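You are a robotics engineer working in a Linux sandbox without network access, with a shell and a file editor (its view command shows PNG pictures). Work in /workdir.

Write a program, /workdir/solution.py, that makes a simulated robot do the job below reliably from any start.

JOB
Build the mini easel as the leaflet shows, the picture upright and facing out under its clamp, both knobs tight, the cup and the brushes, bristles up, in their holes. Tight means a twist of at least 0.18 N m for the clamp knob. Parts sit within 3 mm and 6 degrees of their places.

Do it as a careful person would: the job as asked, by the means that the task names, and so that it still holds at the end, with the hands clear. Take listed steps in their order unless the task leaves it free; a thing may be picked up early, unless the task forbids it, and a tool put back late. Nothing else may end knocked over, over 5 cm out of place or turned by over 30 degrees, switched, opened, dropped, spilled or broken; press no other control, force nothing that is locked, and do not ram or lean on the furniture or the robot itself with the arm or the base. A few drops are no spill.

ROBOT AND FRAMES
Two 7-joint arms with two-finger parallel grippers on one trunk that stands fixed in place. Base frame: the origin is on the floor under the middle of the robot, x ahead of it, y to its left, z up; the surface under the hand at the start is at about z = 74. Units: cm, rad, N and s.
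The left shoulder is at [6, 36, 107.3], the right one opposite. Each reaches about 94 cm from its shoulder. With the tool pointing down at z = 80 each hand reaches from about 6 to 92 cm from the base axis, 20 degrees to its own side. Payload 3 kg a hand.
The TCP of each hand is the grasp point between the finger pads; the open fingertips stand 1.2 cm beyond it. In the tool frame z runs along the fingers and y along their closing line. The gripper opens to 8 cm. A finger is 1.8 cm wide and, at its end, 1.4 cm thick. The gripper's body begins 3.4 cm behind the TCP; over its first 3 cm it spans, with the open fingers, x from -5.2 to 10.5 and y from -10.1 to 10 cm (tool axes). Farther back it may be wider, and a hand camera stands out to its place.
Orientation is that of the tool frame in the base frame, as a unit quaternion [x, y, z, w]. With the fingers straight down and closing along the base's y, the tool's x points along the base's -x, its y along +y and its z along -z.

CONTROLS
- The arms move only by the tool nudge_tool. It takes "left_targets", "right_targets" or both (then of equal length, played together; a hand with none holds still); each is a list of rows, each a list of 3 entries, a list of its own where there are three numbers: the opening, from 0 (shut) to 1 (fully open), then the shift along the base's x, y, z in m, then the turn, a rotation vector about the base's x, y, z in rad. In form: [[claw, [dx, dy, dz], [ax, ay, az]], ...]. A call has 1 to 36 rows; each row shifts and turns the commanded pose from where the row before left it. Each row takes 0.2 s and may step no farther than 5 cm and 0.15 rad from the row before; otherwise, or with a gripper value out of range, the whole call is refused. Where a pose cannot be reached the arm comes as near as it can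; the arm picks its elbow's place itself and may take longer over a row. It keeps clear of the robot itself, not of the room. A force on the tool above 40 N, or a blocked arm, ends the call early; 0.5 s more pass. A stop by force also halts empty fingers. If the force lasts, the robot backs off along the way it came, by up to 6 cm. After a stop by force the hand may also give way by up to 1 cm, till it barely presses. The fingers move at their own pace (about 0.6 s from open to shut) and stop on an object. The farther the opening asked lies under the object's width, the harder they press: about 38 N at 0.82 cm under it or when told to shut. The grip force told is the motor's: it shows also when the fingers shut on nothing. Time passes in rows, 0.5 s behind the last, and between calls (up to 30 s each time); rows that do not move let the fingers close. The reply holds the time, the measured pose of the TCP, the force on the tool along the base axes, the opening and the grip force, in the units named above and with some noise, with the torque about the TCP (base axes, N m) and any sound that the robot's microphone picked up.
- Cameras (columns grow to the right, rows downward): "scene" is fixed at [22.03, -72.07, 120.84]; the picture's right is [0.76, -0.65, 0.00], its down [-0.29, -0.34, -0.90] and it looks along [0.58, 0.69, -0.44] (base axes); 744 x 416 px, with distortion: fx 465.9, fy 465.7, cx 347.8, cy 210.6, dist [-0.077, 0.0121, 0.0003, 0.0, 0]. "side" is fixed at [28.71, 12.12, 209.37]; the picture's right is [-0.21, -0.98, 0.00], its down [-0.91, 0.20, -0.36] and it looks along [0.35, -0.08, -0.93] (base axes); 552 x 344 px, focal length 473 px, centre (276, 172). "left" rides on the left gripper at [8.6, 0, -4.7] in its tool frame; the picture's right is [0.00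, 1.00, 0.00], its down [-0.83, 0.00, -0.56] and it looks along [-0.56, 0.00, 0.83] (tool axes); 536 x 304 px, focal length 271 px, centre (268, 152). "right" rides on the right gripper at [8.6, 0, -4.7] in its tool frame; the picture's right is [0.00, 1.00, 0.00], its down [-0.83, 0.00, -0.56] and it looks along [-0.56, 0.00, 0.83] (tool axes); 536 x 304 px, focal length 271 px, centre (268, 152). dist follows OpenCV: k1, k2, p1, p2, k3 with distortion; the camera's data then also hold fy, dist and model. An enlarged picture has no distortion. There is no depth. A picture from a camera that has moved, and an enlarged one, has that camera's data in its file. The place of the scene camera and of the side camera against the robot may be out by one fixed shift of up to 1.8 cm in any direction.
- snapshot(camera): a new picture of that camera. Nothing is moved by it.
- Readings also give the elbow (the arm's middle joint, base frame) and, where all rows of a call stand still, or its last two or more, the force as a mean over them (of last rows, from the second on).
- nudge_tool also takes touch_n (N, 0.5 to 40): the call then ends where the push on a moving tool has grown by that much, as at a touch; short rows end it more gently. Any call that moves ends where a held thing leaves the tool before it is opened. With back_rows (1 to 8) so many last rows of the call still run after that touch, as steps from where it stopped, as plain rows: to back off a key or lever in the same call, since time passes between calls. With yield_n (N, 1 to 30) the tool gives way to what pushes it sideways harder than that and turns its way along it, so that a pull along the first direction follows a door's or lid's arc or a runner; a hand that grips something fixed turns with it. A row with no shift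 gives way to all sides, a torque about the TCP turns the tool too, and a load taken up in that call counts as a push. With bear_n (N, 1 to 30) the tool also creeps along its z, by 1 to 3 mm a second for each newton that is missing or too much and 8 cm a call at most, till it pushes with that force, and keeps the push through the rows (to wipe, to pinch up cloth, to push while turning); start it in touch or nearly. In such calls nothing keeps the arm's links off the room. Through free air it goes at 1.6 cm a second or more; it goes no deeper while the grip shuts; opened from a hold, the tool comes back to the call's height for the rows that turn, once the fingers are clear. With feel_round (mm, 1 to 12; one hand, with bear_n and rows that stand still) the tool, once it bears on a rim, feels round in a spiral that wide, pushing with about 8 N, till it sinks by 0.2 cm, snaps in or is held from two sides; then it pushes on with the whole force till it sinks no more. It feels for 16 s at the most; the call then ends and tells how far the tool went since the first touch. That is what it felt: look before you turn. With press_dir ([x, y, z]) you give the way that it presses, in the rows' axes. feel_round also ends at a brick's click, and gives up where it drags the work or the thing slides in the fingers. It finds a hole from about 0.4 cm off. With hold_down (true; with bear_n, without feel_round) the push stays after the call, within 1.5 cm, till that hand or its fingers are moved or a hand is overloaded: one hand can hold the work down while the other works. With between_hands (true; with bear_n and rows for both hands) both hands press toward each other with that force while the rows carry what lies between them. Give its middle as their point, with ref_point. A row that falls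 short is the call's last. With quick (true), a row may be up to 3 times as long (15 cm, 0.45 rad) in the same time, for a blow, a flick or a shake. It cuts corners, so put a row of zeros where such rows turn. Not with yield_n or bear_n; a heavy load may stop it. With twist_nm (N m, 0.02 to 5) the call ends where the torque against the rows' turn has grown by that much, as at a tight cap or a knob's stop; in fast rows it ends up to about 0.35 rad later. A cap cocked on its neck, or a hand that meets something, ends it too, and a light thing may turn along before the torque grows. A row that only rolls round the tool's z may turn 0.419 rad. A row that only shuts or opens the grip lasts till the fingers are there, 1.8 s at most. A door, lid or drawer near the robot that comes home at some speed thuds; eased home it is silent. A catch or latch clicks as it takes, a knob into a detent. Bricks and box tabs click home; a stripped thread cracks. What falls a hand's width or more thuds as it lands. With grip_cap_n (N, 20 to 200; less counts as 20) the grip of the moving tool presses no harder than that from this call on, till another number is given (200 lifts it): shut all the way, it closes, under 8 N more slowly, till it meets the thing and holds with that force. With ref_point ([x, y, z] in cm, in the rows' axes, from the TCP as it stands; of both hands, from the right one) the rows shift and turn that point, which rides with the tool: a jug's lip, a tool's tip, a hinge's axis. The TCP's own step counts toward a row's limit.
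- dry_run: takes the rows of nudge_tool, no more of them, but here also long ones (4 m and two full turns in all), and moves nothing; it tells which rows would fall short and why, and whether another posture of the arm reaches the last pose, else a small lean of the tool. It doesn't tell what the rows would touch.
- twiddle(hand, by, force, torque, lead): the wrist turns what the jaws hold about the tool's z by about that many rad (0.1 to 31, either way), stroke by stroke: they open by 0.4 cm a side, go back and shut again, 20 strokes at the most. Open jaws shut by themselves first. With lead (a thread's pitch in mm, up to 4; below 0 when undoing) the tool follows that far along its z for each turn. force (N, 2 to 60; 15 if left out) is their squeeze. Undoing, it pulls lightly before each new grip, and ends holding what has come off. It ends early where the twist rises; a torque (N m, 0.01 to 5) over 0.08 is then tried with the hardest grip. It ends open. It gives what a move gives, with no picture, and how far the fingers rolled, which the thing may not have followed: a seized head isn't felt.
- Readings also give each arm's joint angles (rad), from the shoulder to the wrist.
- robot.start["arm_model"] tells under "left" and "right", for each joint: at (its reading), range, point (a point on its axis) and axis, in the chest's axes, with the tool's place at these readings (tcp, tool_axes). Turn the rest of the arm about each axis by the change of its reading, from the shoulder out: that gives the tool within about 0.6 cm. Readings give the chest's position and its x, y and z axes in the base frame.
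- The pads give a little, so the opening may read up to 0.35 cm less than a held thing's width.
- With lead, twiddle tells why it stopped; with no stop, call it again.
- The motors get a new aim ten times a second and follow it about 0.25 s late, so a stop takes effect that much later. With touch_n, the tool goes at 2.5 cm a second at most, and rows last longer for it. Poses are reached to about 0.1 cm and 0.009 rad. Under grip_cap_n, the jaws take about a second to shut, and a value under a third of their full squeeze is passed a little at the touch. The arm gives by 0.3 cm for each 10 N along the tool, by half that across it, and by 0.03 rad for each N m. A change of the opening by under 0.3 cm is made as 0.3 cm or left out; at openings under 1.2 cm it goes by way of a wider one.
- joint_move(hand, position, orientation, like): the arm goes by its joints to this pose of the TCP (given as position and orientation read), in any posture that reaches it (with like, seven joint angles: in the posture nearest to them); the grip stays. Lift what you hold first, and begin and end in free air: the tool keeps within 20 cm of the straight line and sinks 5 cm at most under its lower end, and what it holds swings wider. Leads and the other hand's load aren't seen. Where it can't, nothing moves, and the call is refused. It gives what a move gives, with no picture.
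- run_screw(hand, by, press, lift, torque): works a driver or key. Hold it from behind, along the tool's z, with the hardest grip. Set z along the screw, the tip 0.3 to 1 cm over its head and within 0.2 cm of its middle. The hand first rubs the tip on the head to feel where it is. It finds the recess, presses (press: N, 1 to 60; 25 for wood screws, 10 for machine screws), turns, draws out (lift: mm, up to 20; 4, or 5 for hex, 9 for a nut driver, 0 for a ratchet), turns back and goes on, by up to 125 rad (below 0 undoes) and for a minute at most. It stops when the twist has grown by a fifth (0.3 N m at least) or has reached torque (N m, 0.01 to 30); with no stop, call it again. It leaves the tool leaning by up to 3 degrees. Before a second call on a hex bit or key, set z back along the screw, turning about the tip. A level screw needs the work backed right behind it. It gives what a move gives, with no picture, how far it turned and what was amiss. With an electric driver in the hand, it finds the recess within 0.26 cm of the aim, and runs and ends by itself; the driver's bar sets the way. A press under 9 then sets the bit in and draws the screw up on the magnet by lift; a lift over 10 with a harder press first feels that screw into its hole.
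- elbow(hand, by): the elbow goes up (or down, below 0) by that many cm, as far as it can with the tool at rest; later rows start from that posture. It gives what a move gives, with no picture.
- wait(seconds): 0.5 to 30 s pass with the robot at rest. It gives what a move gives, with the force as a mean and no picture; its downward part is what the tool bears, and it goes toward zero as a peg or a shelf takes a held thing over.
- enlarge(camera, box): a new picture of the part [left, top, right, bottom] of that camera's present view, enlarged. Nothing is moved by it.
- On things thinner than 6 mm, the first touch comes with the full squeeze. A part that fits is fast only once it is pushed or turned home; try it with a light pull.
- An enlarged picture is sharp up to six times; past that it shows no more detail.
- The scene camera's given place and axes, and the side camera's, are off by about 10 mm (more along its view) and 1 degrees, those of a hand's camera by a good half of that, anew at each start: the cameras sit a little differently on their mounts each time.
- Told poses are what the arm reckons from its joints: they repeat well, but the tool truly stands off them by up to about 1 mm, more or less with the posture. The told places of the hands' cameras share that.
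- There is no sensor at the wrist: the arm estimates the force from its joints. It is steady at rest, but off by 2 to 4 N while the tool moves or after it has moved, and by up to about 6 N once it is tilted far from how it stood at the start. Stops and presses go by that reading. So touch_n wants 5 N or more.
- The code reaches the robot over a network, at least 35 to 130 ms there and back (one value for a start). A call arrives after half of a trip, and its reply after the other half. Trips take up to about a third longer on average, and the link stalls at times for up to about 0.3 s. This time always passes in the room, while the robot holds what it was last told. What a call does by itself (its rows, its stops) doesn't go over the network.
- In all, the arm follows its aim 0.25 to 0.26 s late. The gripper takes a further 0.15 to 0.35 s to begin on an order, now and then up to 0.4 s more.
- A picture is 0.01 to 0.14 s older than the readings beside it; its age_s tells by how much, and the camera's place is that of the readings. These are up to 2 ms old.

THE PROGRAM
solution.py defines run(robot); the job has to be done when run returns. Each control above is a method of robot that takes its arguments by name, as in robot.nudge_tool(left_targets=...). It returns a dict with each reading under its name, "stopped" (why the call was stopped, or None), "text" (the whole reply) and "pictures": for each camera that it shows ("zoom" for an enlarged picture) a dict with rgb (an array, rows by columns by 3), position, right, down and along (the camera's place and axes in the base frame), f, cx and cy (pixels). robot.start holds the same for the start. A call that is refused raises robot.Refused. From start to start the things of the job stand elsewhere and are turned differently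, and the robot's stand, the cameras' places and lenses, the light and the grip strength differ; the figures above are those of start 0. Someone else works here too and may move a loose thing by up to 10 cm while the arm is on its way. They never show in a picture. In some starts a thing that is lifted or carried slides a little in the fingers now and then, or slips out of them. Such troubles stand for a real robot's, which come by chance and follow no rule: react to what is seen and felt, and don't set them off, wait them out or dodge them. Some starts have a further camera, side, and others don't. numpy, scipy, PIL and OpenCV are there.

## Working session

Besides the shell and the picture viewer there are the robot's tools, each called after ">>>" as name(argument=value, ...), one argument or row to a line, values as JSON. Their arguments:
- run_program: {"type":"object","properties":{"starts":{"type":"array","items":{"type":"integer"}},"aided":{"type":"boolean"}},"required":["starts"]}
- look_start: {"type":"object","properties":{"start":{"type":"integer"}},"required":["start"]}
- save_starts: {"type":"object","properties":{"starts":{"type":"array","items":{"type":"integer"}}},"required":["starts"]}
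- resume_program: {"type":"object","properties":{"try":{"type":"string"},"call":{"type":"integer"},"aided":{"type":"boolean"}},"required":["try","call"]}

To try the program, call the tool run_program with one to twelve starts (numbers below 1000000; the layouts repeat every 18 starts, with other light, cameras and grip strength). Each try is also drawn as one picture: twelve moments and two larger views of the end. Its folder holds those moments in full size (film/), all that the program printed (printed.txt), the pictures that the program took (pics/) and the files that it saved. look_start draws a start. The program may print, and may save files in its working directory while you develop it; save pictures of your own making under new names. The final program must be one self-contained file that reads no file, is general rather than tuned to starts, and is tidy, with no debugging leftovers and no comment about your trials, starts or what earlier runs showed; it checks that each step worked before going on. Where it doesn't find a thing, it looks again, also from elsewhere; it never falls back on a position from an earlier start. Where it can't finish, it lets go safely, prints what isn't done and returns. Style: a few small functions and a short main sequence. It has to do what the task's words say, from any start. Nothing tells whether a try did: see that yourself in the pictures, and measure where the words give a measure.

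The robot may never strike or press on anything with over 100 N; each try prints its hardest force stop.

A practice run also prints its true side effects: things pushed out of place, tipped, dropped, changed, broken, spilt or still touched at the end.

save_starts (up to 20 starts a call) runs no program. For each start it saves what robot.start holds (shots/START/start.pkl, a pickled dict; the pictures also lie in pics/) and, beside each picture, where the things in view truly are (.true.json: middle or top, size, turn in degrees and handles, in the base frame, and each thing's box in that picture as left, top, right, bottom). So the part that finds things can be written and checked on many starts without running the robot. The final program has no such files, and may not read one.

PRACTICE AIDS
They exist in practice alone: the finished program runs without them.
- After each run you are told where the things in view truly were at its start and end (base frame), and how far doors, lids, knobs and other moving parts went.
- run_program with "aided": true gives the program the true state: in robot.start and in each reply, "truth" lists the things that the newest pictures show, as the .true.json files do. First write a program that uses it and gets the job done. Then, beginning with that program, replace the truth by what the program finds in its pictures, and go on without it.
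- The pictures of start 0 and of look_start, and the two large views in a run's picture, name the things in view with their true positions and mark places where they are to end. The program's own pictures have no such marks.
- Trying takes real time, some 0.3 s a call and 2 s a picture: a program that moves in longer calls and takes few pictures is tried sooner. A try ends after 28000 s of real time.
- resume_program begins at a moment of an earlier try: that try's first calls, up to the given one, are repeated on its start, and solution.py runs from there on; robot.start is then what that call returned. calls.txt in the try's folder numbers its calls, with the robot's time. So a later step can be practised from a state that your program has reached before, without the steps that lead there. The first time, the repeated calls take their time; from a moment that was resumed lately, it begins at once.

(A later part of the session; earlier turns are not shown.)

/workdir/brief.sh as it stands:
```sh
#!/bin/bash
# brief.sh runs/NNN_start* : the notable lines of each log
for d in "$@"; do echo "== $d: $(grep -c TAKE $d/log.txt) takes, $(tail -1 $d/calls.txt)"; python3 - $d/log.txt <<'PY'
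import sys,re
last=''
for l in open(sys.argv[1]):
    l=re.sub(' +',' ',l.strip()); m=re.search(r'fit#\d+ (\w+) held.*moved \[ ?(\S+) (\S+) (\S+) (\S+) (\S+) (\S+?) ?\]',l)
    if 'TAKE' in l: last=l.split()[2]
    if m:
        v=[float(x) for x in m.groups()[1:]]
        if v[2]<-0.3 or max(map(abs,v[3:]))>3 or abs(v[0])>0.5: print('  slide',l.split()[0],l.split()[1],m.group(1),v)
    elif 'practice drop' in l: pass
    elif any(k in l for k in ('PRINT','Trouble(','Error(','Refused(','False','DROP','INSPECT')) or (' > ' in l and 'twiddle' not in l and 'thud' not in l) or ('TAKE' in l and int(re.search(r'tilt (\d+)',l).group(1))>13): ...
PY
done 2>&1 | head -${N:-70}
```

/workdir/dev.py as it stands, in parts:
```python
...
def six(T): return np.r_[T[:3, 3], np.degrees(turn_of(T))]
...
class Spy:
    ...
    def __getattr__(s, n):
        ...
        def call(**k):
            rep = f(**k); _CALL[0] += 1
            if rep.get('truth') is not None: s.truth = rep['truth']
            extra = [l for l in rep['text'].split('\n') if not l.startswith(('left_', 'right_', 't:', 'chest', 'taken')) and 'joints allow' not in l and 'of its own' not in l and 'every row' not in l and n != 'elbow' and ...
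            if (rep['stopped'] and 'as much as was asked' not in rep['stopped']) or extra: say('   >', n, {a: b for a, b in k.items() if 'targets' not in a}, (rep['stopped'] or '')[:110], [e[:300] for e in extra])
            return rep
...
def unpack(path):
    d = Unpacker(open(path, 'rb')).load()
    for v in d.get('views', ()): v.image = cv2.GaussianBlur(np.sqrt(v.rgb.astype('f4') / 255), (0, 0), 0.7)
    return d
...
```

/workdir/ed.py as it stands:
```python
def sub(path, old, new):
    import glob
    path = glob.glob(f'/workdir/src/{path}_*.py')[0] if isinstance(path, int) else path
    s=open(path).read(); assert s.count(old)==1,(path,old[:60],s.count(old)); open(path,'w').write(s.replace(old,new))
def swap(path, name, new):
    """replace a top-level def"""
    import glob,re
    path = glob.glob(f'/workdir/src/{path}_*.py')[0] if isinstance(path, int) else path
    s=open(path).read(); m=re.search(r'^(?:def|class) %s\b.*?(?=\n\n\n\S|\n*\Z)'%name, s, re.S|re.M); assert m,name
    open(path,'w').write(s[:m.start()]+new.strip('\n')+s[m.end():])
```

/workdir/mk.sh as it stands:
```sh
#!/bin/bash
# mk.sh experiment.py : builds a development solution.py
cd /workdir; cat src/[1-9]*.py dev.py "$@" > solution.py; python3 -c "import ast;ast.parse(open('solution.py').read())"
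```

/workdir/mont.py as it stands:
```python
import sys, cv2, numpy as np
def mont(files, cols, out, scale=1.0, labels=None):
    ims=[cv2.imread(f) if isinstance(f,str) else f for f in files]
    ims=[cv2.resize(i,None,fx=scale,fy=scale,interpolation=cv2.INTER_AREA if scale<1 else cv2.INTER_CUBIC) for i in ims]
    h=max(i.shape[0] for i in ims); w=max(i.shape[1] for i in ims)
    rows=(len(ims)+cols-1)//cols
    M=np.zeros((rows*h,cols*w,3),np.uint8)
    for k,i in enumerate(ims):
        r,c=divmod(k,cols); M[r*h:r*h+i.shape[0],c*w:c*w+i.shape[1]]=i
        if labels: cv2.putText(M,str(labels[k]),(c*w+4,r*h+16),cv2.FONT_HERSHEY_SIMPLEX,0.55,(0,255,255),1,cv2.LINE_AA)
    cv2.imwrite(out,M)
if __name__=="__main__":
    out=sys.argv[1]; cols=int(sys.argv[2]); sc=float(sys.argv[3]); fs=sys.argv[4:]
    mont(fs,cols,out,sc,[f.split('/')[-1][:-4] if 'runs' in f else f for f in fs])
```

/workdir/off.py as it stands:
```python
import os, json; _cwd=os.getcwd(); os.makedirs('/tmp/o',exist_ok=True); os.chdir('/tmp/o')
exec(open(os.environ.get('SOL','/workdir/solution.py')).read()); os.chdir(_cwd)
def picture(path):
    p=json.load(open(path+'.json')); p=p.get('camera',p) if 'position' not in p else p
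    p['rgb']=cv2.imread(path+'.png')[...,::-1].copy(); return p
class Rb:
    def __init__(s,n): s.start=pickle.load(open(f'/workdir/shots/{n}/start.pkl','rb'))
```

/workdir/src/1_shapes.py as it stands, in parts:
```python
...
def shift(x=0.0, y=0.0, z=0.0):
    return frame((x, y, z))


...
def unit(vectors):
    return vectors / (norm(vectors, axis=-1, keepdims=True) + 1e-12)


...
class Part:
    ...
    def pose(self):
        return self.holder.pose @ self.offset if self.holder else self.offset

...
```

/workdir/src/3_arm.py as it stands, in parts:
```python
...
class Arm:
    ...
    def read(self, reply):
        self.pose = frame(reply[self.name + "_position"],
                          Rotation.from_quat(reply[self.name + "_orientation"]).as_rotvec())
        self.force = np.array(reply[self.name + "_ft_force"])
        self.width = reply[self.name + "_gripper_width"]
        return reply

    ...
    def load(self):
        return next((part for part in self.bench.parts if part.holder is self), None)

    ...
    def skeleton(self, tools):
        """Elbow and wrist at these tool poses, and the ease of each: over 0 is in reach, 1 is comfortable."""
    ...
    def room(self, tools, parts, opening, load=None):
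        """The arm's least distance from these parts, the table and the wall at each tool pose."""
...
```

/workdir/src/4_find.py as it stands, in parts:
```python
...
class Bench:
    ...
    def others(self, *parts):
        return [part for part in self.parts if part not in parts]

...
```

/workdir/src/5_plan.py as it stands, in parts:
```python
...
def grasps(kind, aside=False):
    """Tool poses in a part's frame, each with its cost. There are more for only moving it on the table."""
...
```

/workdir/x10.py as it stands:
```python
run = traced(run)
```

>>> run_program(
  starts=[0,2,6,7,4,9],
  aided=true,
)

```text
start 0: the program ran to its end; ended at 1030 s after 650 calls; force stops 0; side effects: none; picture: runs/043_start0/film.png
truly, at the start (base frame, cm): easel base middle [85.0, 6.7, 76.7], turned 4.0 degrees; easel post middle [78.6, 37.4, 85.7], turned -68.0 degrees; spacer block middle [50.3, 4.9, 75.1], turned 69.0 degrees; stubby brush middle [82.4, 27.7, 81.1], turned -68.0 degrees; easel post middle [80.6, 32.3, 85.7], turned -68.0 degrees; spacer block middle [64.6, 17.3, 75.1], turned -166.0 degrees; stubby brush middle [84.1, 23.5, 81.1], turned -68.0 degrees; canvas ledge middle [59.7, 26.5, 74.9], turned 179.0 degrees; posy canvas middle [81.3, -22.3, 80.1], turned -74.0 degrees; canvas clamp middle [71.4, -20.0, 74.8], turned -87.0 degrees; top rail middle [55.1, -31.3, 74.6], turned -51.0 degrees; dipping cup middle [53.6, -11.9, 76.4], turned -126.0 degrees; clamp knob middle [61.3, -13.4, 74.9], turned 86.0 degrees; clamp knob middle [67.4, -4.1, 74.9], turned 20.0 degrees; canvas holder middle [81.3, -22.3, 75.3], turned -74.0 degrees; parts holder middle [81.3, 30.4, 75.5], turned -68.0 degrees
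truly, at the end (base frame, cm): easel base middle [90.9, 9.0, 76.7], turned 3.0 degrees; easel post middle [78.6, 37.4, 85.7], turned -68.0 degrees; spacer block middle [61.9, 43.9, 75.1], turned 136.0 degrees; stubby brush middle [82.4, 27.7, 81.1], turned -68.0 degrees; easel post middle [80.6, 32.3, 85.7], turned -68.0 degrees; spacer block middle [64.6, 17.3, 75.1], turned -166.0 degrees; stubby brush middle [84.1, 23.5, 81.1], turned -68.0 degrees; canvas ledge middle [59.7, 26.5, 74.9], turned 179.0 degrees; posy canvas middle [81.3, -22.3, 80.1], turned -74.0 degrees; canvas clamp middle [71.4, -20.0, 74.8], turned -87.0 degrees; top rail middle [55.1, -31.3, 74.6], turned -51.0 degrees; dipping cup middle [57.8, -52.0, 76.4], turned 174.0 degrees; clamp knob middle [74.0, -40.1, 74.9], turned 126.0 degrees; clamp knob middle [77.8, 51.9, 74.9], turned 54.0 degrees

start 2: the program ran to its end; ended at 1934 s after 1047 calls; force stops 0; side effects: none; picture: runs/043_start2/film.png
truly, at the start (base frame, cm): easel base middle [49.5, 8.2, 76.7], turned -85.0 degrees; easel post middle [57.6, 44.0, 85.7], turned -76.0 degrees; spacer block middle [34.4, -4.3, 75.1], turned -88.0 degrees; stubby brush middle [60.2, 33.8, 81.1], turned -76.0 degrees; easel post middle [59.0, 38.7, 85.7], turned -76.0 degrees; spacer block middle [66.0, 19.6, 75.1], turned -120.0 degrees; stubby brush middle [61.2, 29.4, 81.1], turned -76.0 degrees; canvas ledge middle [41.4, 34.8, 74.9], turned 171.0 degrees; posy canvas middle [61.0, -20.9, 80.1], turned -89.0 degrees; canvas clamp middle [47.6, -19.2, 74.8], turned -116.0 degrees; top rail middle [32.4, -20.9, 74.6], turned 128.0 degrees; dipping cup middle [36.2, 25.8, 76.4], turned 90.0 degrees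; clamp knob middle [63.6, 1.3, 74.9], turned -50.0 degrees; clamp knob middle [64.9, -5.0, 74.9], turned 171.0 degrees; parts holder middle [59.4, 36.7, 75.5], turned -76.0 degrees; canvas holder middle [61.0, -20.9, 75.3], turned -89.0 degrees
truly, at the end (base frame, cm): easel base middle [58.3, 3.9, 76.7], turned -91.0 degrees; easel post middle [62.9, -2.2, 86.8], turned -2.0 degrees; spacer block middle [61.7, -2.2, 80.2], turned -1.0 degrees; stubby brush middle [52.4, 12.0, 82.1], turned 180.0 degrees; easel post middle [63.1, 9.8, 86.8], turned 178.0 degrees; spacer block middle [61.9, 9.8, 80.2], turned -1.0 degrees; stubby brush middle [52.3, 7.4, 82.1], turned 29.0 degrees; canvas ledge middle [61.2, 3.8, 82.4], turned -91.0 degrees; posy canvas middle [61.6, 3.6, 88.2], turned -91.0 degrees; canvas clamp middle [63.4, 3.8, 93.8], turned -91.0 degrees; top rail middle [64.9, 3.7, 96.6], turned 89.0 degrees; dipping cup middle [52.2, -2.3, 77.8], turned -25.0 degrees; clamp knob middle [65.1, 9.8, 98.2], turned 113.0 degrees; clamp knob middle [64.9, -2.3, 98.2], turned -177.0 degrees; parts holder middle [59.4, 36.7, 75.5], turned -76.0 degrees

start 6: the program ran to its end; ended at 3344 s after 1987 calls; force stops 0; side effects: none; picture: runs/043_start6/film.png
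truly, at the start (base frame, cm): easel base middle [61.4, 14.6, 76.7], turned -92.0 degrees; easel post middle [69.5, 50.0, 85.7], turned -67.0 degrees; spacer block middle [75.4, 20.4, 75.1], turned -121.0 degrees; stubby brush middle [73.6, 40.4, 81.1], turned -67.0 degrees; easel post middle [71.6, 45.0, 85.7], turned -67.0 degrees; spacer block middle [45.5, 11.7, 75.1], turned -107.0 degrees; stubby brush middle [75.4, 36.2, 81.1], turned -67.0 degrees; canvas ledge middle [45.9, 52.2, 74.9], turned 88.0 degrees; posy canvas middle [67.8, -17.3, 80.1], turned -118.0 degrees; canvas clamp middle [56.9, -15.3, 74.8], turned -90.0 degrees; top rail middle [42.5, -15.8, 74.6], turned 129.0 degrees; dipping cup middle [45.7, -1.1, 76.4], turned 132.0 degrees; clamp knob middle [42.7, 40.1, 74.9], turned -64.0 degrees; clamp knob middle [59.1, 34.1, 74.9], turned -73.0 degrees; canvas holder middle [67.8, -17.3, 75.3], turned -118.0 degrees; parts holder middle [72.4, 43.1, 75.5], turned -67.0 degrees
truly, at the end (base frame, cm): easel base middle [62.2, 8.6, 76.7], turned -116.0 degrees; easel post middle [63.9, 1.1, 86.8], turned -26.0 degrees; spacer block middle [68.0, 12.5, 80.2], turned 154.0 degrees; stubby brush middle [60.2, 18.4, 82.1], turned -174.0 degrees; easel post middle [69.1, 12.0, 86.8], turned -26.0 degrees; spacer block middle [62.8, 1.6, 80.2], turned 154.0 degrees; stubby brush middle [58.3, 14.4, 82.1], turned -86.0 degrees; canvas ledge middle [64.9, 7.3, 82.4], turned -116.0 degrees; posy canvas middle [65.3, 7.2, 88.2], turned -116.0 degrees; canvas clamp middle [66.9, 6.3, 93.8], turned -115.0 degrees; top rail middle [68.3, 5.7, 96.6], turned 65.0 degrees; dipping cup middle [54.1, 5.6, 77.8], turned 76.0 degrees; clamp knob middle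 [71.0, 11.1, 98.2], turned -95.0 degrees; clamp knob middle [65.8, 0.2, 98.2], turned -155.0 degrees

start 7: the program ran to its end; ended at 1616 s after 790 calls; force stops 0; side effects: none; picture: runs/043_start7/film.png
truly, at the start (base frame, cm): easel base middle [75.0, -2.8, 76.7], turned 179.0 degrees; easel post middle [79.3, 28.0, 85.7], turned -66.0 degrees; spacer block middle [50.8, 15.0, 75.1], turned 35.0 degrees; stubby brush middle [83.5, 18.4, 81.1], turned -66.0 degrees; easel post middle [81.5, 23.0, 85.7], turned -66.0 degrees; spacer block middle [44.3, 6.9, 75.1], turned -131.0 degrees; stubby brush middle [85.3, 14.3, 81.1], turned -66.0 degrees; canvas ledge middle [62.7, 24.5, 74.9], turned -107.0 degrees; posy canvas middle [75.4, -30.5, 80.1], turned -90.0 degrees; canvas clamp middle [61.8, -30.0, 74.8], turned -76.0 degrees; top rail middle [52.6, -22.7, 74.6], turned 91.0 degrees; dipping cup middle [51.7, -9.2, 76.4], turned 71.0 degrees; clamp knob middle [54.9, 28.6, 74.9], turned -91.0 degrees; clamp knob middle [54.5, 0.3, 74.9], turned 68.0 degrees; canvas holder middle [75.4, -30.5, 75.3], turned -90.0 degrees; parts holder middle [82.3, 21.2, 75.5], turned -66.0 degrees
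truly, at the end (base frame, cm): easel base middle [58.0, -0.1, 76.7], turned -91.0 degrees; easel post middle [62.6, -6.1, 86.8], turned -2.0 degrees; spacer block middle [61.7, 5.9, 80.2], turned 89.0 degrees; stubby brush middle [52.1, 8.0, 82.1], turned -31.0 degrees; easel post middle [62.8, 5.8, 86.8], turned 178.0 degrees; spacer block middle [61.5, -6.1, 80.2], turned 89.0 degrees; stubby brush middle [52.0, 3.5, 82.1], turned -30.0 degrees; canvas ledge middle [60.9, -0.1, 82.4], turned -91.0 degrees; posy canvas middle [61.3, -0.1, 88.2], turned -91.0 degrees; canvas clamp middle [63.1, -0.2, 93.8], turned -91.0 degrees; top rail middle [64.6, -0.2, 96.6], turned 89.0 degrees; dipping cup middle [51.9, -6.2, 77.8], turned 42.0 degrees; clamp knob middle [64.8, 5.8, 98.2], turned 144.0 degrees; clamp knob middle [64.7, -6.1, 98.2], turned 83.0 degrees

start 4: the program ran to its end; ended at 1480 s after 723 calls; force stops 0; side effects: none; picture: runs/043_start4/film.png
truly, at the start (base frame, cm): easel base middle [66.8, 2.5, 76.7], turned 103.0 degrees; easel post middle [71.4, 32.6, 85.7], turned -121.0 degrees; spacer block middle [45.3, 7.3, 75.1], turned 28.0 degrees; stubby brush middle [66.0, 23.5, 81.1], turned -121.0 degrees; easel post middle [68.6, 27.8, 85.7], turned -121.0 degrees; spacer block middle [55.5, 28.5, 75.1], turned 43.0 degrees; stubby brush middle [63.7, 19.7, 81.1], turned -121.0 degrees; canvas ledge middle [47.0, 39.5, 74.9], turned 153.0 degrees; posy canvas middle [65.8, -28.1, 80.1], turned -92.0 degrees; canvas clamp middle [50.6, -27.6, 74.8], turned -5.0 degrees; top rail middle [38.7, -8.8, 74.6], turned 83.0 degrees; dipping cup middle [49.3, 17.5, 76.4], turned -116.0 degrees; clamp knob middle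 [51.9, -10.3, 74.9], turned 95.0 degrees; clamp knob middle [43.5, 25.4, 74.9], turned -54.0 degrees; canvas holder middle [65.8, -28.1, 75.3], turned -92.0 degrees; parts holder middle [67.6, 26.1, 75.5], turned -121.0 degrees
truly, at the end (base frame, cm): easel base middle [58.1, -4.1, 76.7], turned -90.0 degrees; easel post middle [62.9, -10.1, 86.8], turned -1.0 degrees; spacer block middle [61.7, -10.1, 80.2], turned -90.0 degrees; stubby brush middle [52.2, 3.9, 82.1], turned 150.0 degrees; easel post middle [62.9, 1.9, 86.8], turned 179.0 degrees; spacer block middle [61.7, 1.9, 80.2], turned 90.0 degrees; stubby brush middle [52.2, -0.6, 82.1], turned -119.0 degrees; canvas ledge middle [61.1, -4.1, 82.4], turned -90.0 degrees; posy canvas middle [61.5, -4.2, 88.2], turned -90.0 degrees; canvas clamp middle [63.3, -4.1, 93.8], turned -90.0 degrees; top rail middle [64.8, -4.2, 96.6], turned 90.0 degrees; dipping cup middle [52.2, -10.3, 77.8], turned -146.0 degrees; clamp knob middle [64.9, -10.1, 98.2], turned 114.0 degrees; clamp knob middle [64.9, 1.9, 98.2], turned -144.0 degrees

start 9: the program ran to its end; ended at 1512 s after 731 calls; force stops 0; side effects: none; picture: runs/043_start9/film.png
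truly, at the start (base frame, cm): easel base middle [71.2, 6.8, 76.7], turned -179.0 degrees; easel post middle [80.9, 35.5, 85.7], turned -86.0 degrees; spacer block middle [44.2, 4.0, 75.1], turned 66.0 degrees; stubby brush middle [81.6, 25.1, 81.1], turned -86.0 degrees; easel post middle [81.3, 30.1, 85.7], turned -86.0 degrees; spacer block middle [65.8, 37.6, 75.1], turned 62.0 degrees; stubby brush middle [81.9, 20.6, 81.1], turned -86.0 degrees; canvas ledge middle [48.4, 37.5, 74.9], turned 56.0 degrees; posy canvas middle [73.1, -19.2, 80.1], turned -115.0 degrees; canvas clamp middle [55.6, -18.5, 74.8], turned -87.0 degrees; top rail middle [47.2, -9.8, 74.6], turned -101.0 degrees; dipping cup middle [69.3, 26.2, 76.4], turned -147.0 degrees; clamp knob middle [48.7, 14.6, 74.9], turned 60.0 degrees; clamp knob middle [57.1, -5.7, 74.9], turned -25.0 degrees; canvas holder middle [73.1, -19.2, 75.3], turned -115.0 degrees; easel leaflet middle [97.2, -16.4, 87.3], turned -96.0 degrees
truly, at the end (base frame, cm): easel base middle [58.2, 7.9, 76.7], turned -91.0 degrees; easel post middle [62.9, 1.9, 86.8], turned -2.0 degrees; spacer block middle [61.8, 1.9, 80.2], turned 89.0 degrees; stubby brush middle [52.4, 16.0, 82.1], turned -180.0 degrees; easel post middle [63.1, 13.9, 86.8], turned 178.0 degrees; spacer block middle [61.9, 13.9, 80.2], turned 89.0 degrees; stubby brush middle [52.4, 11.5, 82.1], turned -1.0 degrees; canvas ledge middle [61.2, 7.9, 82.4], turned -91.0 degrees; posy canvas middle [61.6, 7.8, 88.2], turned -91.0 degrees; canvas clamp middle [63.4, 7.8, 93.8], turned -91.0 degrees; top rail middle [64.9, 7.9, 96.6], turned -91.0 degrees; dipping cup middle [52.2, 1.8, 77.8], turned -177.0 degrees; clamp knob middle [65.1,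 13.8, 98.2], turned 46.0 degrees; clamp knob middle [65.0, 1.8, 98.2], turned 179.0 degrees
```

```bash
cd /workdir; N=60 ./brief.sh runs/043_*
```

```text
== runs/043_start0: 5 takes, 650 1030.0 s wait
  [201] PRINT Trying again: the fingers met something at the base.
  [286] INSPECT 1 guesses 6 views [ 58. -52. 76.4] -> cup at [ 57.9 -52. 76.4] tilt 0 [([57.8, -52.0, 76.4], 0)] fits 0.86/452 0.18/-108
  [286] PRINT Trying again: no hand can bring the base into reach.
  [374] INSPECT 1 guesses 6 views [ 57.86 -52.01 76.4 ] -> cup at [ 57.9 -52. 76.4] tilt 0 [([57.8, -52.0, 76.4], 0)] fits 0.79/396 0.15/-132
  [374] PRINT Trying again: no hand can bring the base into reach.
  [462] INSPECT 1 guesses 6 views [ 57.87 -52.01 76.4 ] -> cup at [ 57.9 -52. 76.4] tilt 0 [([57.8, -52.0, 76.4], 0)] fits 0.87/455 0.18/-110
  [462] PRINT Trying again: no hand can bring the base into reach.
  [550] INSPECT 1 guesses 6 views [ 57.86 -52.01 76.4 ] -> cup at [ 57.9 -52. 76.4] tilt 0 [([57.8, -52.0, 76.4], 0)] fits 0.79/396 0.18/-109
  [550] PRINT Trying again: no hand can bring the base into reach.
  [638] INSPECT 1 guesses 6 views [ 57.86 -52.02 76.4 ] -> cup at [ 57.9 -52. 76.4] tilt 0 [([57.8, -52.0, 76.4], 0)] fits 0.84/433 0.18/-105
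  [638] PRINT Trying again: no hand can bring the base into reach.
  [638] PRINT Stopped: no hand can bring the base into reach. Not in place: post, post, spacer, spacer, ledge, canvas, clamp, rail, knob, knob, cup, brush, brush
== runs/043_start2: 18 takes, 1047 1933.6 s wait
  [122] > nudge_tool {} stopped in row 16 (left hand): the held thing left the tool; the commanded pose is now the measured one []
  [122] PRINT Trying again: the left hand did not arrive: stopped in row 16 (left hand): the held thing left the tool; the commanded pose is now the measured one.
  [210] INSPECT 30 guesses 6 views [43.09 55.61 76.43] -> cup at [43.5 55.7 75.9] tilt 89 [([43.5, 55.7, 76.0], 90)] fits 0.66/335 0.38/82
  [255] TAKE cup left merit 0.66 from [42.75 53.45] tilt 89 to [ 42.71 -39.31 74.78] tilt 23 tool z [-0.22 -0.66 -0.72] [ 0.04 -0.45 -0.89]
  [354] INSPECT 8 guesses 6 views [ 42.7 -38.75 77.05] -> cup at [ 42.6 -39. 76.4] tilt 0 [([42.5, -39.0, 76.4], 0)] fits 0.90/482 0.19/-105
  [809] THREADED False
  [824] THREADED False
  [839] THREADED False
  [854] THREADED False
  [869] THREADED False
  [884] THREADED False
  [899] THREADED False
== runs/043_start4: 16 takes, 723 1479.5 s wait
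== runs/043_start6: 27 takes, 1987 3343.9 s wait
  [125] > nudge_tool {} stopped in row 15 (right hand): the held thing left the tool; the commanded pose is now the measured one []
  [125] PRINT Trying again: the right hand did not arrive: stopped in row 15 (right hand): the held thing left the tool; the commanded pose is now the measured one.
  [210] INSPECT 14 guesses 6 views [ 47.22 -30.06 76.05] -> cup at [ 47.2 -29.9 76. ] tilt 90 [([47.2, -30.0, 76.0], 90)] fits 0.79/359 0.22/-64
  [210] TAKE cup right merit 0.77 from [ 48.1 -32.15] tilt 90 to [ 54.12 -36.99 74.78] tilt 23 tool z [ 0.28 -0.65 -0.71] [-0.04 0.37 -0.93]
  [228] > nudge_tool {} stopped in row 5 (right hand): the held thing left the tool; the commanded pose is now the measured one []
  [228] PRINT Trying again: the right hand did not arrive: stopped in row 5 (right hand): the held thing left the tool; the commanded pose is now the measured one.
  [310] INSPECT 7 guesses 5 views [ 41.07 -24.78 76.37] -> cup at [ 41.1 -24.7 76.3] tilt 179 [([41.0, -24.7, 76.4], 180)] fits 0.61/288 0.17/-102
  [310] TAKE cup right merit 0.47 from [ 41.03 -24.68] tilt 179 to [ 56.33 -35.69 77.71] tilt 113 tool z [-0.56 -0.15 -0.82] [-0.51 -0.07 -0.86]
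  [413] INSPECT 1 guesses 6 views [ 54.09 -35.97 76.66] -> cup at [ 53.8 -35.2 76. ] tilt 90 [([53.7, -35.2, 76.0], 90)] fits 0.58/226 0.27/-24
  [413] TAKE cup right merit 0.45 from [ 56.17 -35. ] tilt 90 to [ 53.15 -35.48 74.78] tilt 23 tool z [ 0.31 0.03 -0.95] [ 0.3 -0.74 -0.61]
  [513] INSPECT 1 guesses 6 views [ 53.99 -35.9 77.03] -> cup at [ 53.5 -35.3 76.4] tilt 0 [([53.3, -35.3, 76.4], 0)] fits 0.75/358 0.19/-107
  [638] PRINT Trying again: the left hand did not arrive: stopped in row 36 (left hand): the held thing left the tool; the commanded pose is now the measured one.
  [723] INSPECT 1 guesses 6 views [ 53.52 -35.31 76.4 ] -> cup at [ 53.4 -35.3 76.4] tilt 0 [([53.3, -35.3, 76.4], 0)] fits 0.87/456 0.17/-131
  [750] INSPECT 30 guesses 6 views [77.37 14.03 75.17] -> post at [79.4 14.1 74.8] tilt 90 [([79.7, 14.1, 74.8], 90)] fits 0.75/588 0.75/583
  [750] TAKE post left merit 0.93 from [68.03 14.08] tilt 90 to [46.3 11.9 95.94] tilt 44 tool z [ 0.16 -0. -0.99] [ 0.14 -0.82 -0.55]
  [762] TAKE post right merit 0.61 from [46.3 11.9] tilt 44 to [60.73 13.86 75.62] tilt 10 tool z [ 0.05 0.85 -0.53] [ 0.08 -0. -1. ]
  [809] > nudge_tool {} ['the left forearm leant on something, up to 19 N']
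  [810] > nudge_tool {'touch_n': 12} stopped in row 7 (left hand): the arm was blocked (forearm on something outside); the commanded pose is now th ['the left forearm leant on something, up to 44 N', 'hardest press of base, trunk or
  [810] PRINT Trying again: the fingers met something at the spacer.
  [812] > wait {'seconds': 0.5} ['the left forearm leant on something, up to 9 N', 'hardest press of base, trunk or arm so far: 43 N']
  [813] > nudge_tool {} ['the left forearm leant on something, up to 8 N', 'hardest press of base, trunk or arm so far: 43 N']
  [815] > nudge_tool {} ['hardest press of base, trunk or arm so far: 43 N']
  [816] > wait {'seconds': 0.5} ['hardest press of base, trunk or arm so far: 43 N']
  [817] > wait {'seconds': 0.5} ['hardest press of base, trunk or arm so far: 43 N']
  [818] > nudge_tool {} ['hardest press of base, trunk or arm so far: 43 N']
  [819] > nudge_tool {} ['hardest press of base, trunk or arm so far: 43 N']
  [820] > wait {'seconds': 0.5} ['hardest press of base, trunk or arm so far: 43 N']
  [822] > nudge_tool {} ['hardest press of base, trunk or arm so far: 43 N']
  [823] > wait {'seconds': 0.5} ['hardest press of base, trunk or arm so far: 43 N']
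  [826] > nudge_tool {} ['hardest press of base, trunk or arm so far: 43 N']
  [827] > wait {'seconds': 0.5} ['hardest press of base, trunk or arm so far: 43 N']
  [830] > nudge_tool {} ['hardest press of base, trunk or arm so far: 43 N']
```

```bash
cd /workdir && sed -i "s/and 'stops so far' not in l/and 'stops so far' not in l and 'arm so far' not in l/" dev.py && sed -i "s/elif 'practice drop' in l: pass/elif 'practice drop' in l or ('arm so far' in l and 'leant' not in l): pass/" brief.sh && N=60 ./brief.sh runs/043_start{6,7,9} | tail -n +24 | cut -c1-200; grep -n "TAKE\|width" runs/043_start6/log.txt | cut -c1-170 | head -24
```

```text
  [904] > nudge_tool {} ['the left forearm leant on something, up to 25 N', 'hardest press of base, trunk or arm so far: 43 N']
  [905] > nudge_tool {'touch_n': 12} stopped in row 7 (left hand): the arm was blocked (forearm on something outside); the commanded pose is now th ['the left forearm leant on something, up to 41 N', 
  [905] PRINT Trying again: the fingers met something at the spacer.
  [990] INSPECT 1 guesses 6 views [ 53.47 -35.27 76.4 ] -> cup at [ 53.5 -35.3 76.4] tilt 0 [([53.3, -35.3, 76.4], 0)] fits 0.85/442 0.18/-116
  [999] > nudge_tool {} ['the left forearm leant on something, up to 14 N', 'hardest press of base, trunk or arm so far: 43 N']
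  [1000] > nudge_tool {'touch_n': 12} ['the left forearm leant on something, up to 6 N', 'hardest press of base, trunk or arm so far: 43 N']
  [1012] PRINT Trying again: the post is not where it was expected.
  [1104] INSPECT 1 guesses 6 views [ 53.46 -35.29 76.4 ] -> cup at [ 53.5 -35.3 76.4] tilt 0 [([53.3, -35.3, 76.4], 0)] fits 0.88/465 0.17/-125
  [1116] PRINT Trying again: the fingers missed the spacer.
  [1202] INSPECT 1 guesses 6 views [ 53.45 -35.27 76.4 ] -> cup at [ 53.5 -35.3 76.4] tilt 0 [([53.3, -35.3, 76.4], 0)] fits 0.87/452 0.19/-108
  [1229] INSPECT 9 guesses 6 views [67.32 22.54 75.45] -> spacer at [67.5 22.6 75.1] tilt 0 [([67.5, 22.5, 75.1], 0)] fits 0.74/542 0.43/165
  [1278] PRINT Trying again: the right hand did not arrive: stopped in row 5 (right hand): the held thing left the tool; the commanded pose is now the measured one.
  [1366] INSPECT 1 guesses 6 views [ 53.45 -35.27 76.4 ] -> cup at [ 53.5 -35.3 76.4] tilt 0 [([53.3, -35.3, 76.4], 0)] fits 0.88/461 0.18/-117
  [1393] INSPECT 6 guesses 6 views [44.23 8.14 75.46] -> spacer at [44.3 8.1 75.1] tilt 0 [([44.3, 8.1, 75.1], 0)] fits 0.74/542 0.46/202
  [1700] PRINT Trying again: the right hand did not arrive: stopped in row 23 (right hand): the held thing left the tool; the commanded pose is now the measured one.
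  [1786] INSPECT 24 guesses 6 views [ 55.26 -16.88 76. ] -> cup at [ 55.3 -16.9 76. ] tilt 90 [([55.3, -16.9, 76.0], 90)] fits 0.72/311 0.19/-99
  [1786] TAKE cup left merit 0.83 from [ 55.92 -19.22] tilt 90 to [ 45.01 -12.01 74.78] tilt 23 tool z [ 0.08 -0.3 -0.95] [ 0.76 0.01 -0.65]
  [1882] INSPECT 7 guesses 6 views [ 43.87 -11.9 76.27] -> cup at [ 44.1 -11.9 76.4] tilt 0 [([44.0, -12.0, 76.4], 180)] fits 0.77/374 0.15/-138
== runs/043_start7: 16 takes, 790 1616.3 s wait
  slide [525] fit#55 clamp [-0.01, -0.01, -0.66, -0.02, 0.14, 0.08]
  [760] > nudge_tool {'touch_n': 12} ['the left forearm leant on something, up to 7 N']
  [761] > nudge_tool {} ['the left forearm leant on something, up to 6 N']
  [762] > nudge_tool {} ['the left forearm leant on something, up to 5 N']
== runs/043_start9: 17 takes, 731 1512.4 s wait
  [635] > nudge_tool {'touch_n': 12} ['the left forearm leant on something, up to 5 N']
  [636] > nudge_tool {} ['the left forearm leant on something, up to 7 N']
  slide [707] fit#99 brush [0.18, -0.01, -0.59, -0.02, -0.32, 0.01]
12:[107] TAKE cup right merit 0.93 from [45.84 -1.25] tilt 0 to [ 50. -36.  74.] tilt 0 tool z [ 0. -0. -1.] [ 0.  0. -1.]
14:[119]   width 3.86 F [ 1.1 -1.2 -1.3]
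23:[210] TAKE cup right merit 0.77 from [ 48.1  -32.15] tilt 90 to [ 54.12 -36.99  74.78] tilt 23 tool z [ 0.28 -0.65 -0.71] [-0.04  0.37 -0.93]
25:[222]   width 3.93 F [-0.6  0.6 -1.4]
34:[310] TAKE cup right merit 0.47 from [ 41.03 -24.68] tilt 179 to [ 56.33 -35.69  77.71] tilt 113 tool z [-0.56 -0.15 -0.82] [-0.51 -0.07 -0.86]
36:[322]   width 3.84 F [ 3.6  0.5 -2.8]
41:[413] TAKE cup right merit 0.45 from [ 56.17 -35.  ] tilt 90 to [ 53.15 -35.48  74.78] tilt 23 tool z [ 0.31  0.03 -0.95] [ 0.3  -0.74 -0.61]
43:[422]   width 3.86 F [-1.3 -0.6 -1.1]
48:[513] TAKE base left merit 1.00 from [61.41 14.61] tilt 0 to [58.  8. 74.] tilt 0 tool z [-0.17  0.01 -0.98] [-0.17 -0.   -0.98]
50:[525]   width 3.4 F [ 1.   2.7 -5.9]
62:[586] TAKE post left merit 0.87 from [69.38 50.04] tilt 0 to [60.83  2.09 75.56] tilt 10 tool z [ 0.1  -0.23 -0.97] [ 0.08  0.   -1.  ]
64:[598]   width 1.55 F [ 1.   2.2 -0.9]
76:[623] TAKE post left merit 1.00 from [71.56 44.99] tilt 0 to [60.65 14.02 75.62] tilt 10 tool z [ 0.  0. -1.] [-0.17  0.   -0.98]
78:[632]   width 1.55 F [-0.1  1.  -1. ]
89:[750] TAKE post left merit 0.93 from [68.03 14.08] tilt 90 to [46.3  11.9  95.94] tilt 44 tool z [ 0.16 -0.   -0.99] [ 0.14 -0.82 -0.55]
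91:[758]   width 1.53 F [ 2.3  1.4 -1.6]
92:[762] TAKE post right merit 0.61 from [46.3 11.9] tilt 44 to [60.73 13.86 75.62] tilt 10 tool z [ 0.05  0.85 -0.53] [ 0.08 -0.   -1.  ]
94:[776]   width 1.57 F [-0.8 -1.9  4.7]
106:[800] TAKE spacer left merit 0.57 from [75.28 20.47] tilt 0 to [63.97 13.96 93.55] tilt 10 tool z [-0.  0. -1.] [-0.17 -0.   -0.98]
162:[895] TAKE spacer left merit 0.59 from [75.28 20.44] tilt 0 to [64.86 13.58 93.55] tilt 10 tool z [ 0.  0. -1.] [-0.17  0.01 -0.98]
223:[990] TAKE spacer left merit 0.65 from [75.28 20.48] tilt 0 to [66.52 12.53 93.59] tilt 10 tool z [ 0.  0. -1.] [-0.17  0.03 -0.98]
234:[1002]   width 2.96 F [ 0.3  1.3 -1.5]
301:[1104] TAKE spacer left merit 0.68 from [75.2  20.35] tilt 0 to [69.49 11.88 93.59] tilt 10 tool z [ 0. -0. -1.] [-0.16  0.07 -0.98]
380:[1229] TAKE spacer left merit 0.62 from [67.48 22.55] tilt 0 to [69.85 11.79 93.59] tilt 10 tool z [ 0.  0. -1.] [-0.16  0.07 -0.98]
```

```bash
cd /workdir && ls runs/043_start6/z*; python3 mont.py view/a.png 2 0.9 runs/043_start6/z0810_trouble.jpg runs/043_start0/z0201_trouble.jpg
```

```text
runs/043_start6/z0125_trouble.jpg
runs/043_start6/z0228_trouble.jpg
runs/043_start6/z0622_post.jpg
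runs/043_start6/z0638_trouble.jpg
runs/043_start6/z0770_handover.jpg
runs/043_start6/z0799_post.jpg
runs/043_start6/z0810_trouble.jpg
runs/043_start6/z0905_trouble.jpg
runs/043_start6/z1012_trouble.jpg
runs/043_start6/z1116_trouble.jpg
runs/043_start6/z1263_spacer.jpg
runs/043_start6/z1278_trouble.jpg
runs/043_start6/z1430_spacer.jpg
runs/043_start6/z1470_ledge.jpg
runs/043_start6/z1511_canvas.jpg
runs/043_start6/z1551_clamp.jpg
runs/043_start6/z1587_rail.jpg
runs/043_start6/z1634_knob.jpg
runs/043_start6/z1681_knob.jpg
runs/043_start6/z1700_trouble.jpg
runs/043_start6/z1917_cup.jpg
runs/043_start6/z1950_brush.jpg
runs/043_start6/z1983_brush.jpg
```

View /workdir/view/a.png

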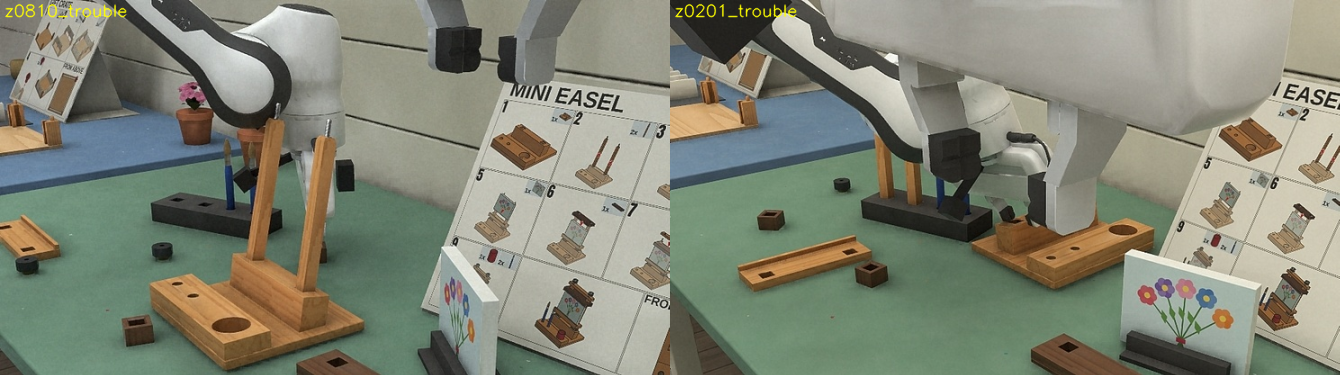

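```bash
cd /workdir && grep -h "leant" runs/04[0-3]_*/log.txt | sed 's/.*the \(left\|right\) \([a-z ]*\) leant.*up to \([0-9]*\) N.*/\1 \2/' | sort | uniq -c; for d in runs/04[0-3]_*; do c=$(grep -h leant $d/log.txt | sed 's/.*the \(left\|right\) .*/\1/' | sort -u | tr '\n' ' '); [ -n "$c" ] && echo $d $c; done; grep -n "bulge" src_old3/3_arm.py src/3_arm.py | cut -c1-200; python3 - <<'E'
import pickle,numpy as np
np.set_printoptions(precision=2,suppress=True)
s=pickle.load(open('/workdir/shots/0/start.pkl','rb'))
for n in ('left','right'):
    m=s['arm_model'][n]; print(n,np.array(m['range']).tolist()); print(np.c_[m['at'],m['point'],m['axis']])
E
python3 mont.py view/a.png 2 0.9 start0/pics/000_scene.png runs/043_start6/z0770_handover.jpg
```

```text
     13 left forearm
      2 right forearm
runs/040_start11 right
runs/043_start6 left
runs/043_start7 left
runs/043_start9 left
src/3_arm.py:85:        bulge = 7.5 * unit(np.cross(tools[:, :3, 3] - wrist, tools[:, :3, 2]))
src/3_arm.py:87:                link_distance(points, wrist + bulge, (wrist + bulge + elbow) / 2) - 5.5,
left [[-2.86234, 2.86234], [-1.72788, 1.72788], [-2.86234, 2.86234], [0.10472, 3.03687], [-2.86234, 2.86234], [-0.57596, 3.12414], [-3.64774, 2.07694]]
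[[ 0.07  6.   36.    0.    0.    0.   -1.  ]
 [-0.32  6.   36.    0.    0.07  1.    0.  ]
 [ 0.1  -3.78 36.69 30.04  0.31 -0.02 -0.95]
 [ 2.5   3.94 35.29 32.59  0.17  0.99  0.03]
 [ 0.04 39.61 29.69 17.12 -0.81  0.12  0.58]
 [ 0.95 39.61 29.69 17.12  0.15  0.99  0.  ]
 [ 0.15 48.31 28.4   6.42  0.    0.    1.  ]]
right [[-2.86234, 2.86234], [-1.72788, 1.72788], [-2.86234, 2.86234], [0.10472, 3.03687], [-2.86234, 2.86234], [-0.57596, 3.12414], [-3.64774, 2.07694]]
[[  0.11   6.   -36.     0.     0.     0.     1.  ]
 [ -0.01   6.   -36.     0.    -0.11   0.99   0.  ]
 [  0.08   5.84 -36.02  31.6   -0.01  -0.     1.  ]
 [  2.21  13.95 -34.49  31.64  -0.18   0.98  -0.  ]
 [  0.    49.22 -27.87  15.68   0.79   0.15  -0.59]
 [  0.94  49.22 -27.87  15.68  -0.18   0.98   0.  ]
 [  0.19  57.87 -26.25   4.98  -0.     0.    -1.  ]]
```

View /workdir/view/a.png

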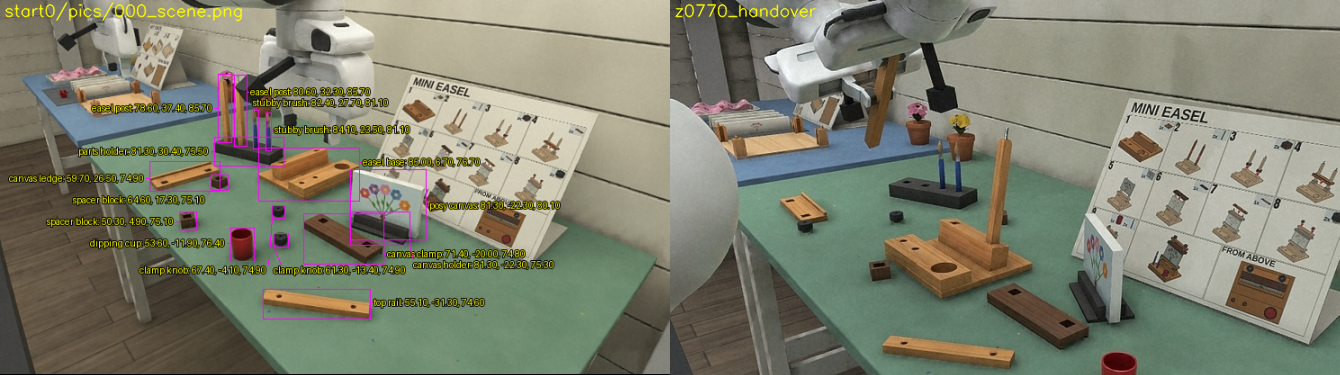

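```bash
cd /workdir && python3 - <<'E'
from ed import *
sub(3,"bulge = 7.5 * unit(np.cross(tools[:, :3, 3] - wrist, tools[:, :3, 2]))","bulge = 7.5 * self.side * unit(np.cross(tools[:, :3, 2], tools[:, :3, 3] - wrist))")
E
./mk.sh x10.py; sed -n '/^\[1[89][0-9]\]/p;/^\[20[01]\]/p' runs/043_start0/log.txt | cut -c1-220; ls runs/043_start0/*.pkl | tr '\n' ' '; cat > /tmp/t.py <<'E'
exec(open('off.py').read())
d=unpack('runs/043_start0/c374.pkl'); b=d['bench']; part=b.base; print(six(part.pose), b.wall,[ (p.kind,six(p.pose)[[0,1,5]]) for p in b.fixtures])
for k,(g,c) in grasps('base',True).items():
    t=part.pose@g; st=np.array([t,t@shift(z=-4),t@shift(z=-9),shift(z=7)@t]); a=b.arms[0]
    if a.skeleton(st)[2].min()>-0.3: print(k,t[:3,3],t[:3,2],'ease',a.skeleton(st)[2],'room',a.room(st,b.others(part),4.5),[p.kind for p in b.others(part) if a.room(st,[p],4.5).min()<0.5])
E
python3 /tmp/t.py
```

```text
[180]   width 3.91 F [ 1.5  1.7 -1. ]
[184]   fit#8 cup held 0.98/121 0.48/45 0.39/26 0.34/13 0.26/-13 0.21/-31 moved [ 0.06  0.07  0.17  0.04 -0.45 -0.  ] at [ 45.64 -11.67  80.19]
[189]   bring TOUCH [ 0.01 -0.06  0.55 -0.22  0.07  0.34] F [ 0.9 -0.7  0.2]
[191] TAKE base left merit 0.57 from [84.93  6.7 ] tilt 0 to [58.  0. 74.] tilt 0 tool z [ 0.31 -0.14 -0.94] [-0.17 -0.3  -0.94]
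[199]   fit#9 base  0.81/190 moved [ 0.26 -0.    0.   -0.   -0.   -0.26] at [85.19  6.72 74.  ]
[201] PRINT Trying again: the fingers met something at the base.
[201] SAVED c201
[201]   clear [(None, 4.48), (None, 5.13)] [84.05 10.3  80.91]
runs/043_start0/c201.pkl runs/043_start0/c286.pkl runs/043_start0/c374.pkl runs/043_start0/c462.pkl runs/043_start0/c550.pkl runs/043_start0/c638.pkl runs/043_start0/h262.pkl runs/043_start0/h347.pkl runs/043_start0/h435.pkl runs/043_start0/h523.pkl runs/043_start0/h611.pkl runs/043_start0/i286.pkl runs/043_start0/i374.pkl runs/043_start0/i462.pkl runs/043_start0/i550.pkl runs/043_start0/i638.pkl runs/043_start0/s0.pkl runs/043_start0/t107.pkl runs/043_start0/t127.pkl runs/043_start0/t148.pkl runs/043_start0/t171.pkl runs/043_start0/t191.pkl [90.79  8.94 74.    0.    0.    3.18] 114.39999999999965 [('rack', array([ 81.36,  30.43, -68.71])), ('stand', array([ 81.11, -22.39, -74.44])), ('leaflet', array([ 92.3 , -28.15, -89.41]))]
4 [86.62 11.87 77.93] [ 0.3  -0.15 -0.94] ease [0.22 0.7  1.23 0.45] room [0.   0.   0.35 0.34] ['brush']
10 [86.62 11.87 77.93] [ 0.49 -0.13 -0.86] ease [0.74 0.89 0.86 1.  ] room [0.   0.   1.83 0.34] ['brush']
22 [86.62 11.87 77.93] [ 0.3  -0.15 -0.94] ease [0.22 0.7  1.06 0.45] room [0.   0.   0.35 0.34] ['brush']
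27 [90.61 12.09 77.93] [ 0.49 -0.13 -0.86] ease [-0.17  0.5   0.98  0.13] room [-1.    0.    0.    0.14] ['post', 'post', 'spacer', 'spacer', 'ledge', 'canvas', 'clamp', 'rail', 'knob', 'knob', 'cup', 'brush', 'brush', 'rack', 'stand', 'leaflet']
28 [86.62 11.87 77.93] [ 0.49 -0.13 -0.86] ease [0.74 0.89 0.86 1.  ] room [0.   0.   1.83 0.34] ['brush']
```

```bash
cd /workdir && cat > /tmp/t.py <<'E'
exec(open('off.py').read())
rows=[]
for f in ('043_start6/i1786','043_start6/i1882','043_start6/i513','043_start2/i210'):
    d=unpack(f'runs/{f}.pkl'); rows.append(np.hstack([cv2.resize(v.rgb[:,118:418,::-1],(220,222)) for v in (d['views']*2)[:6]]))
cv2.imwrite('view/a.png',np.vstack(rows))
E
python3 /tmp/t.py
```

```text
(no output)
```

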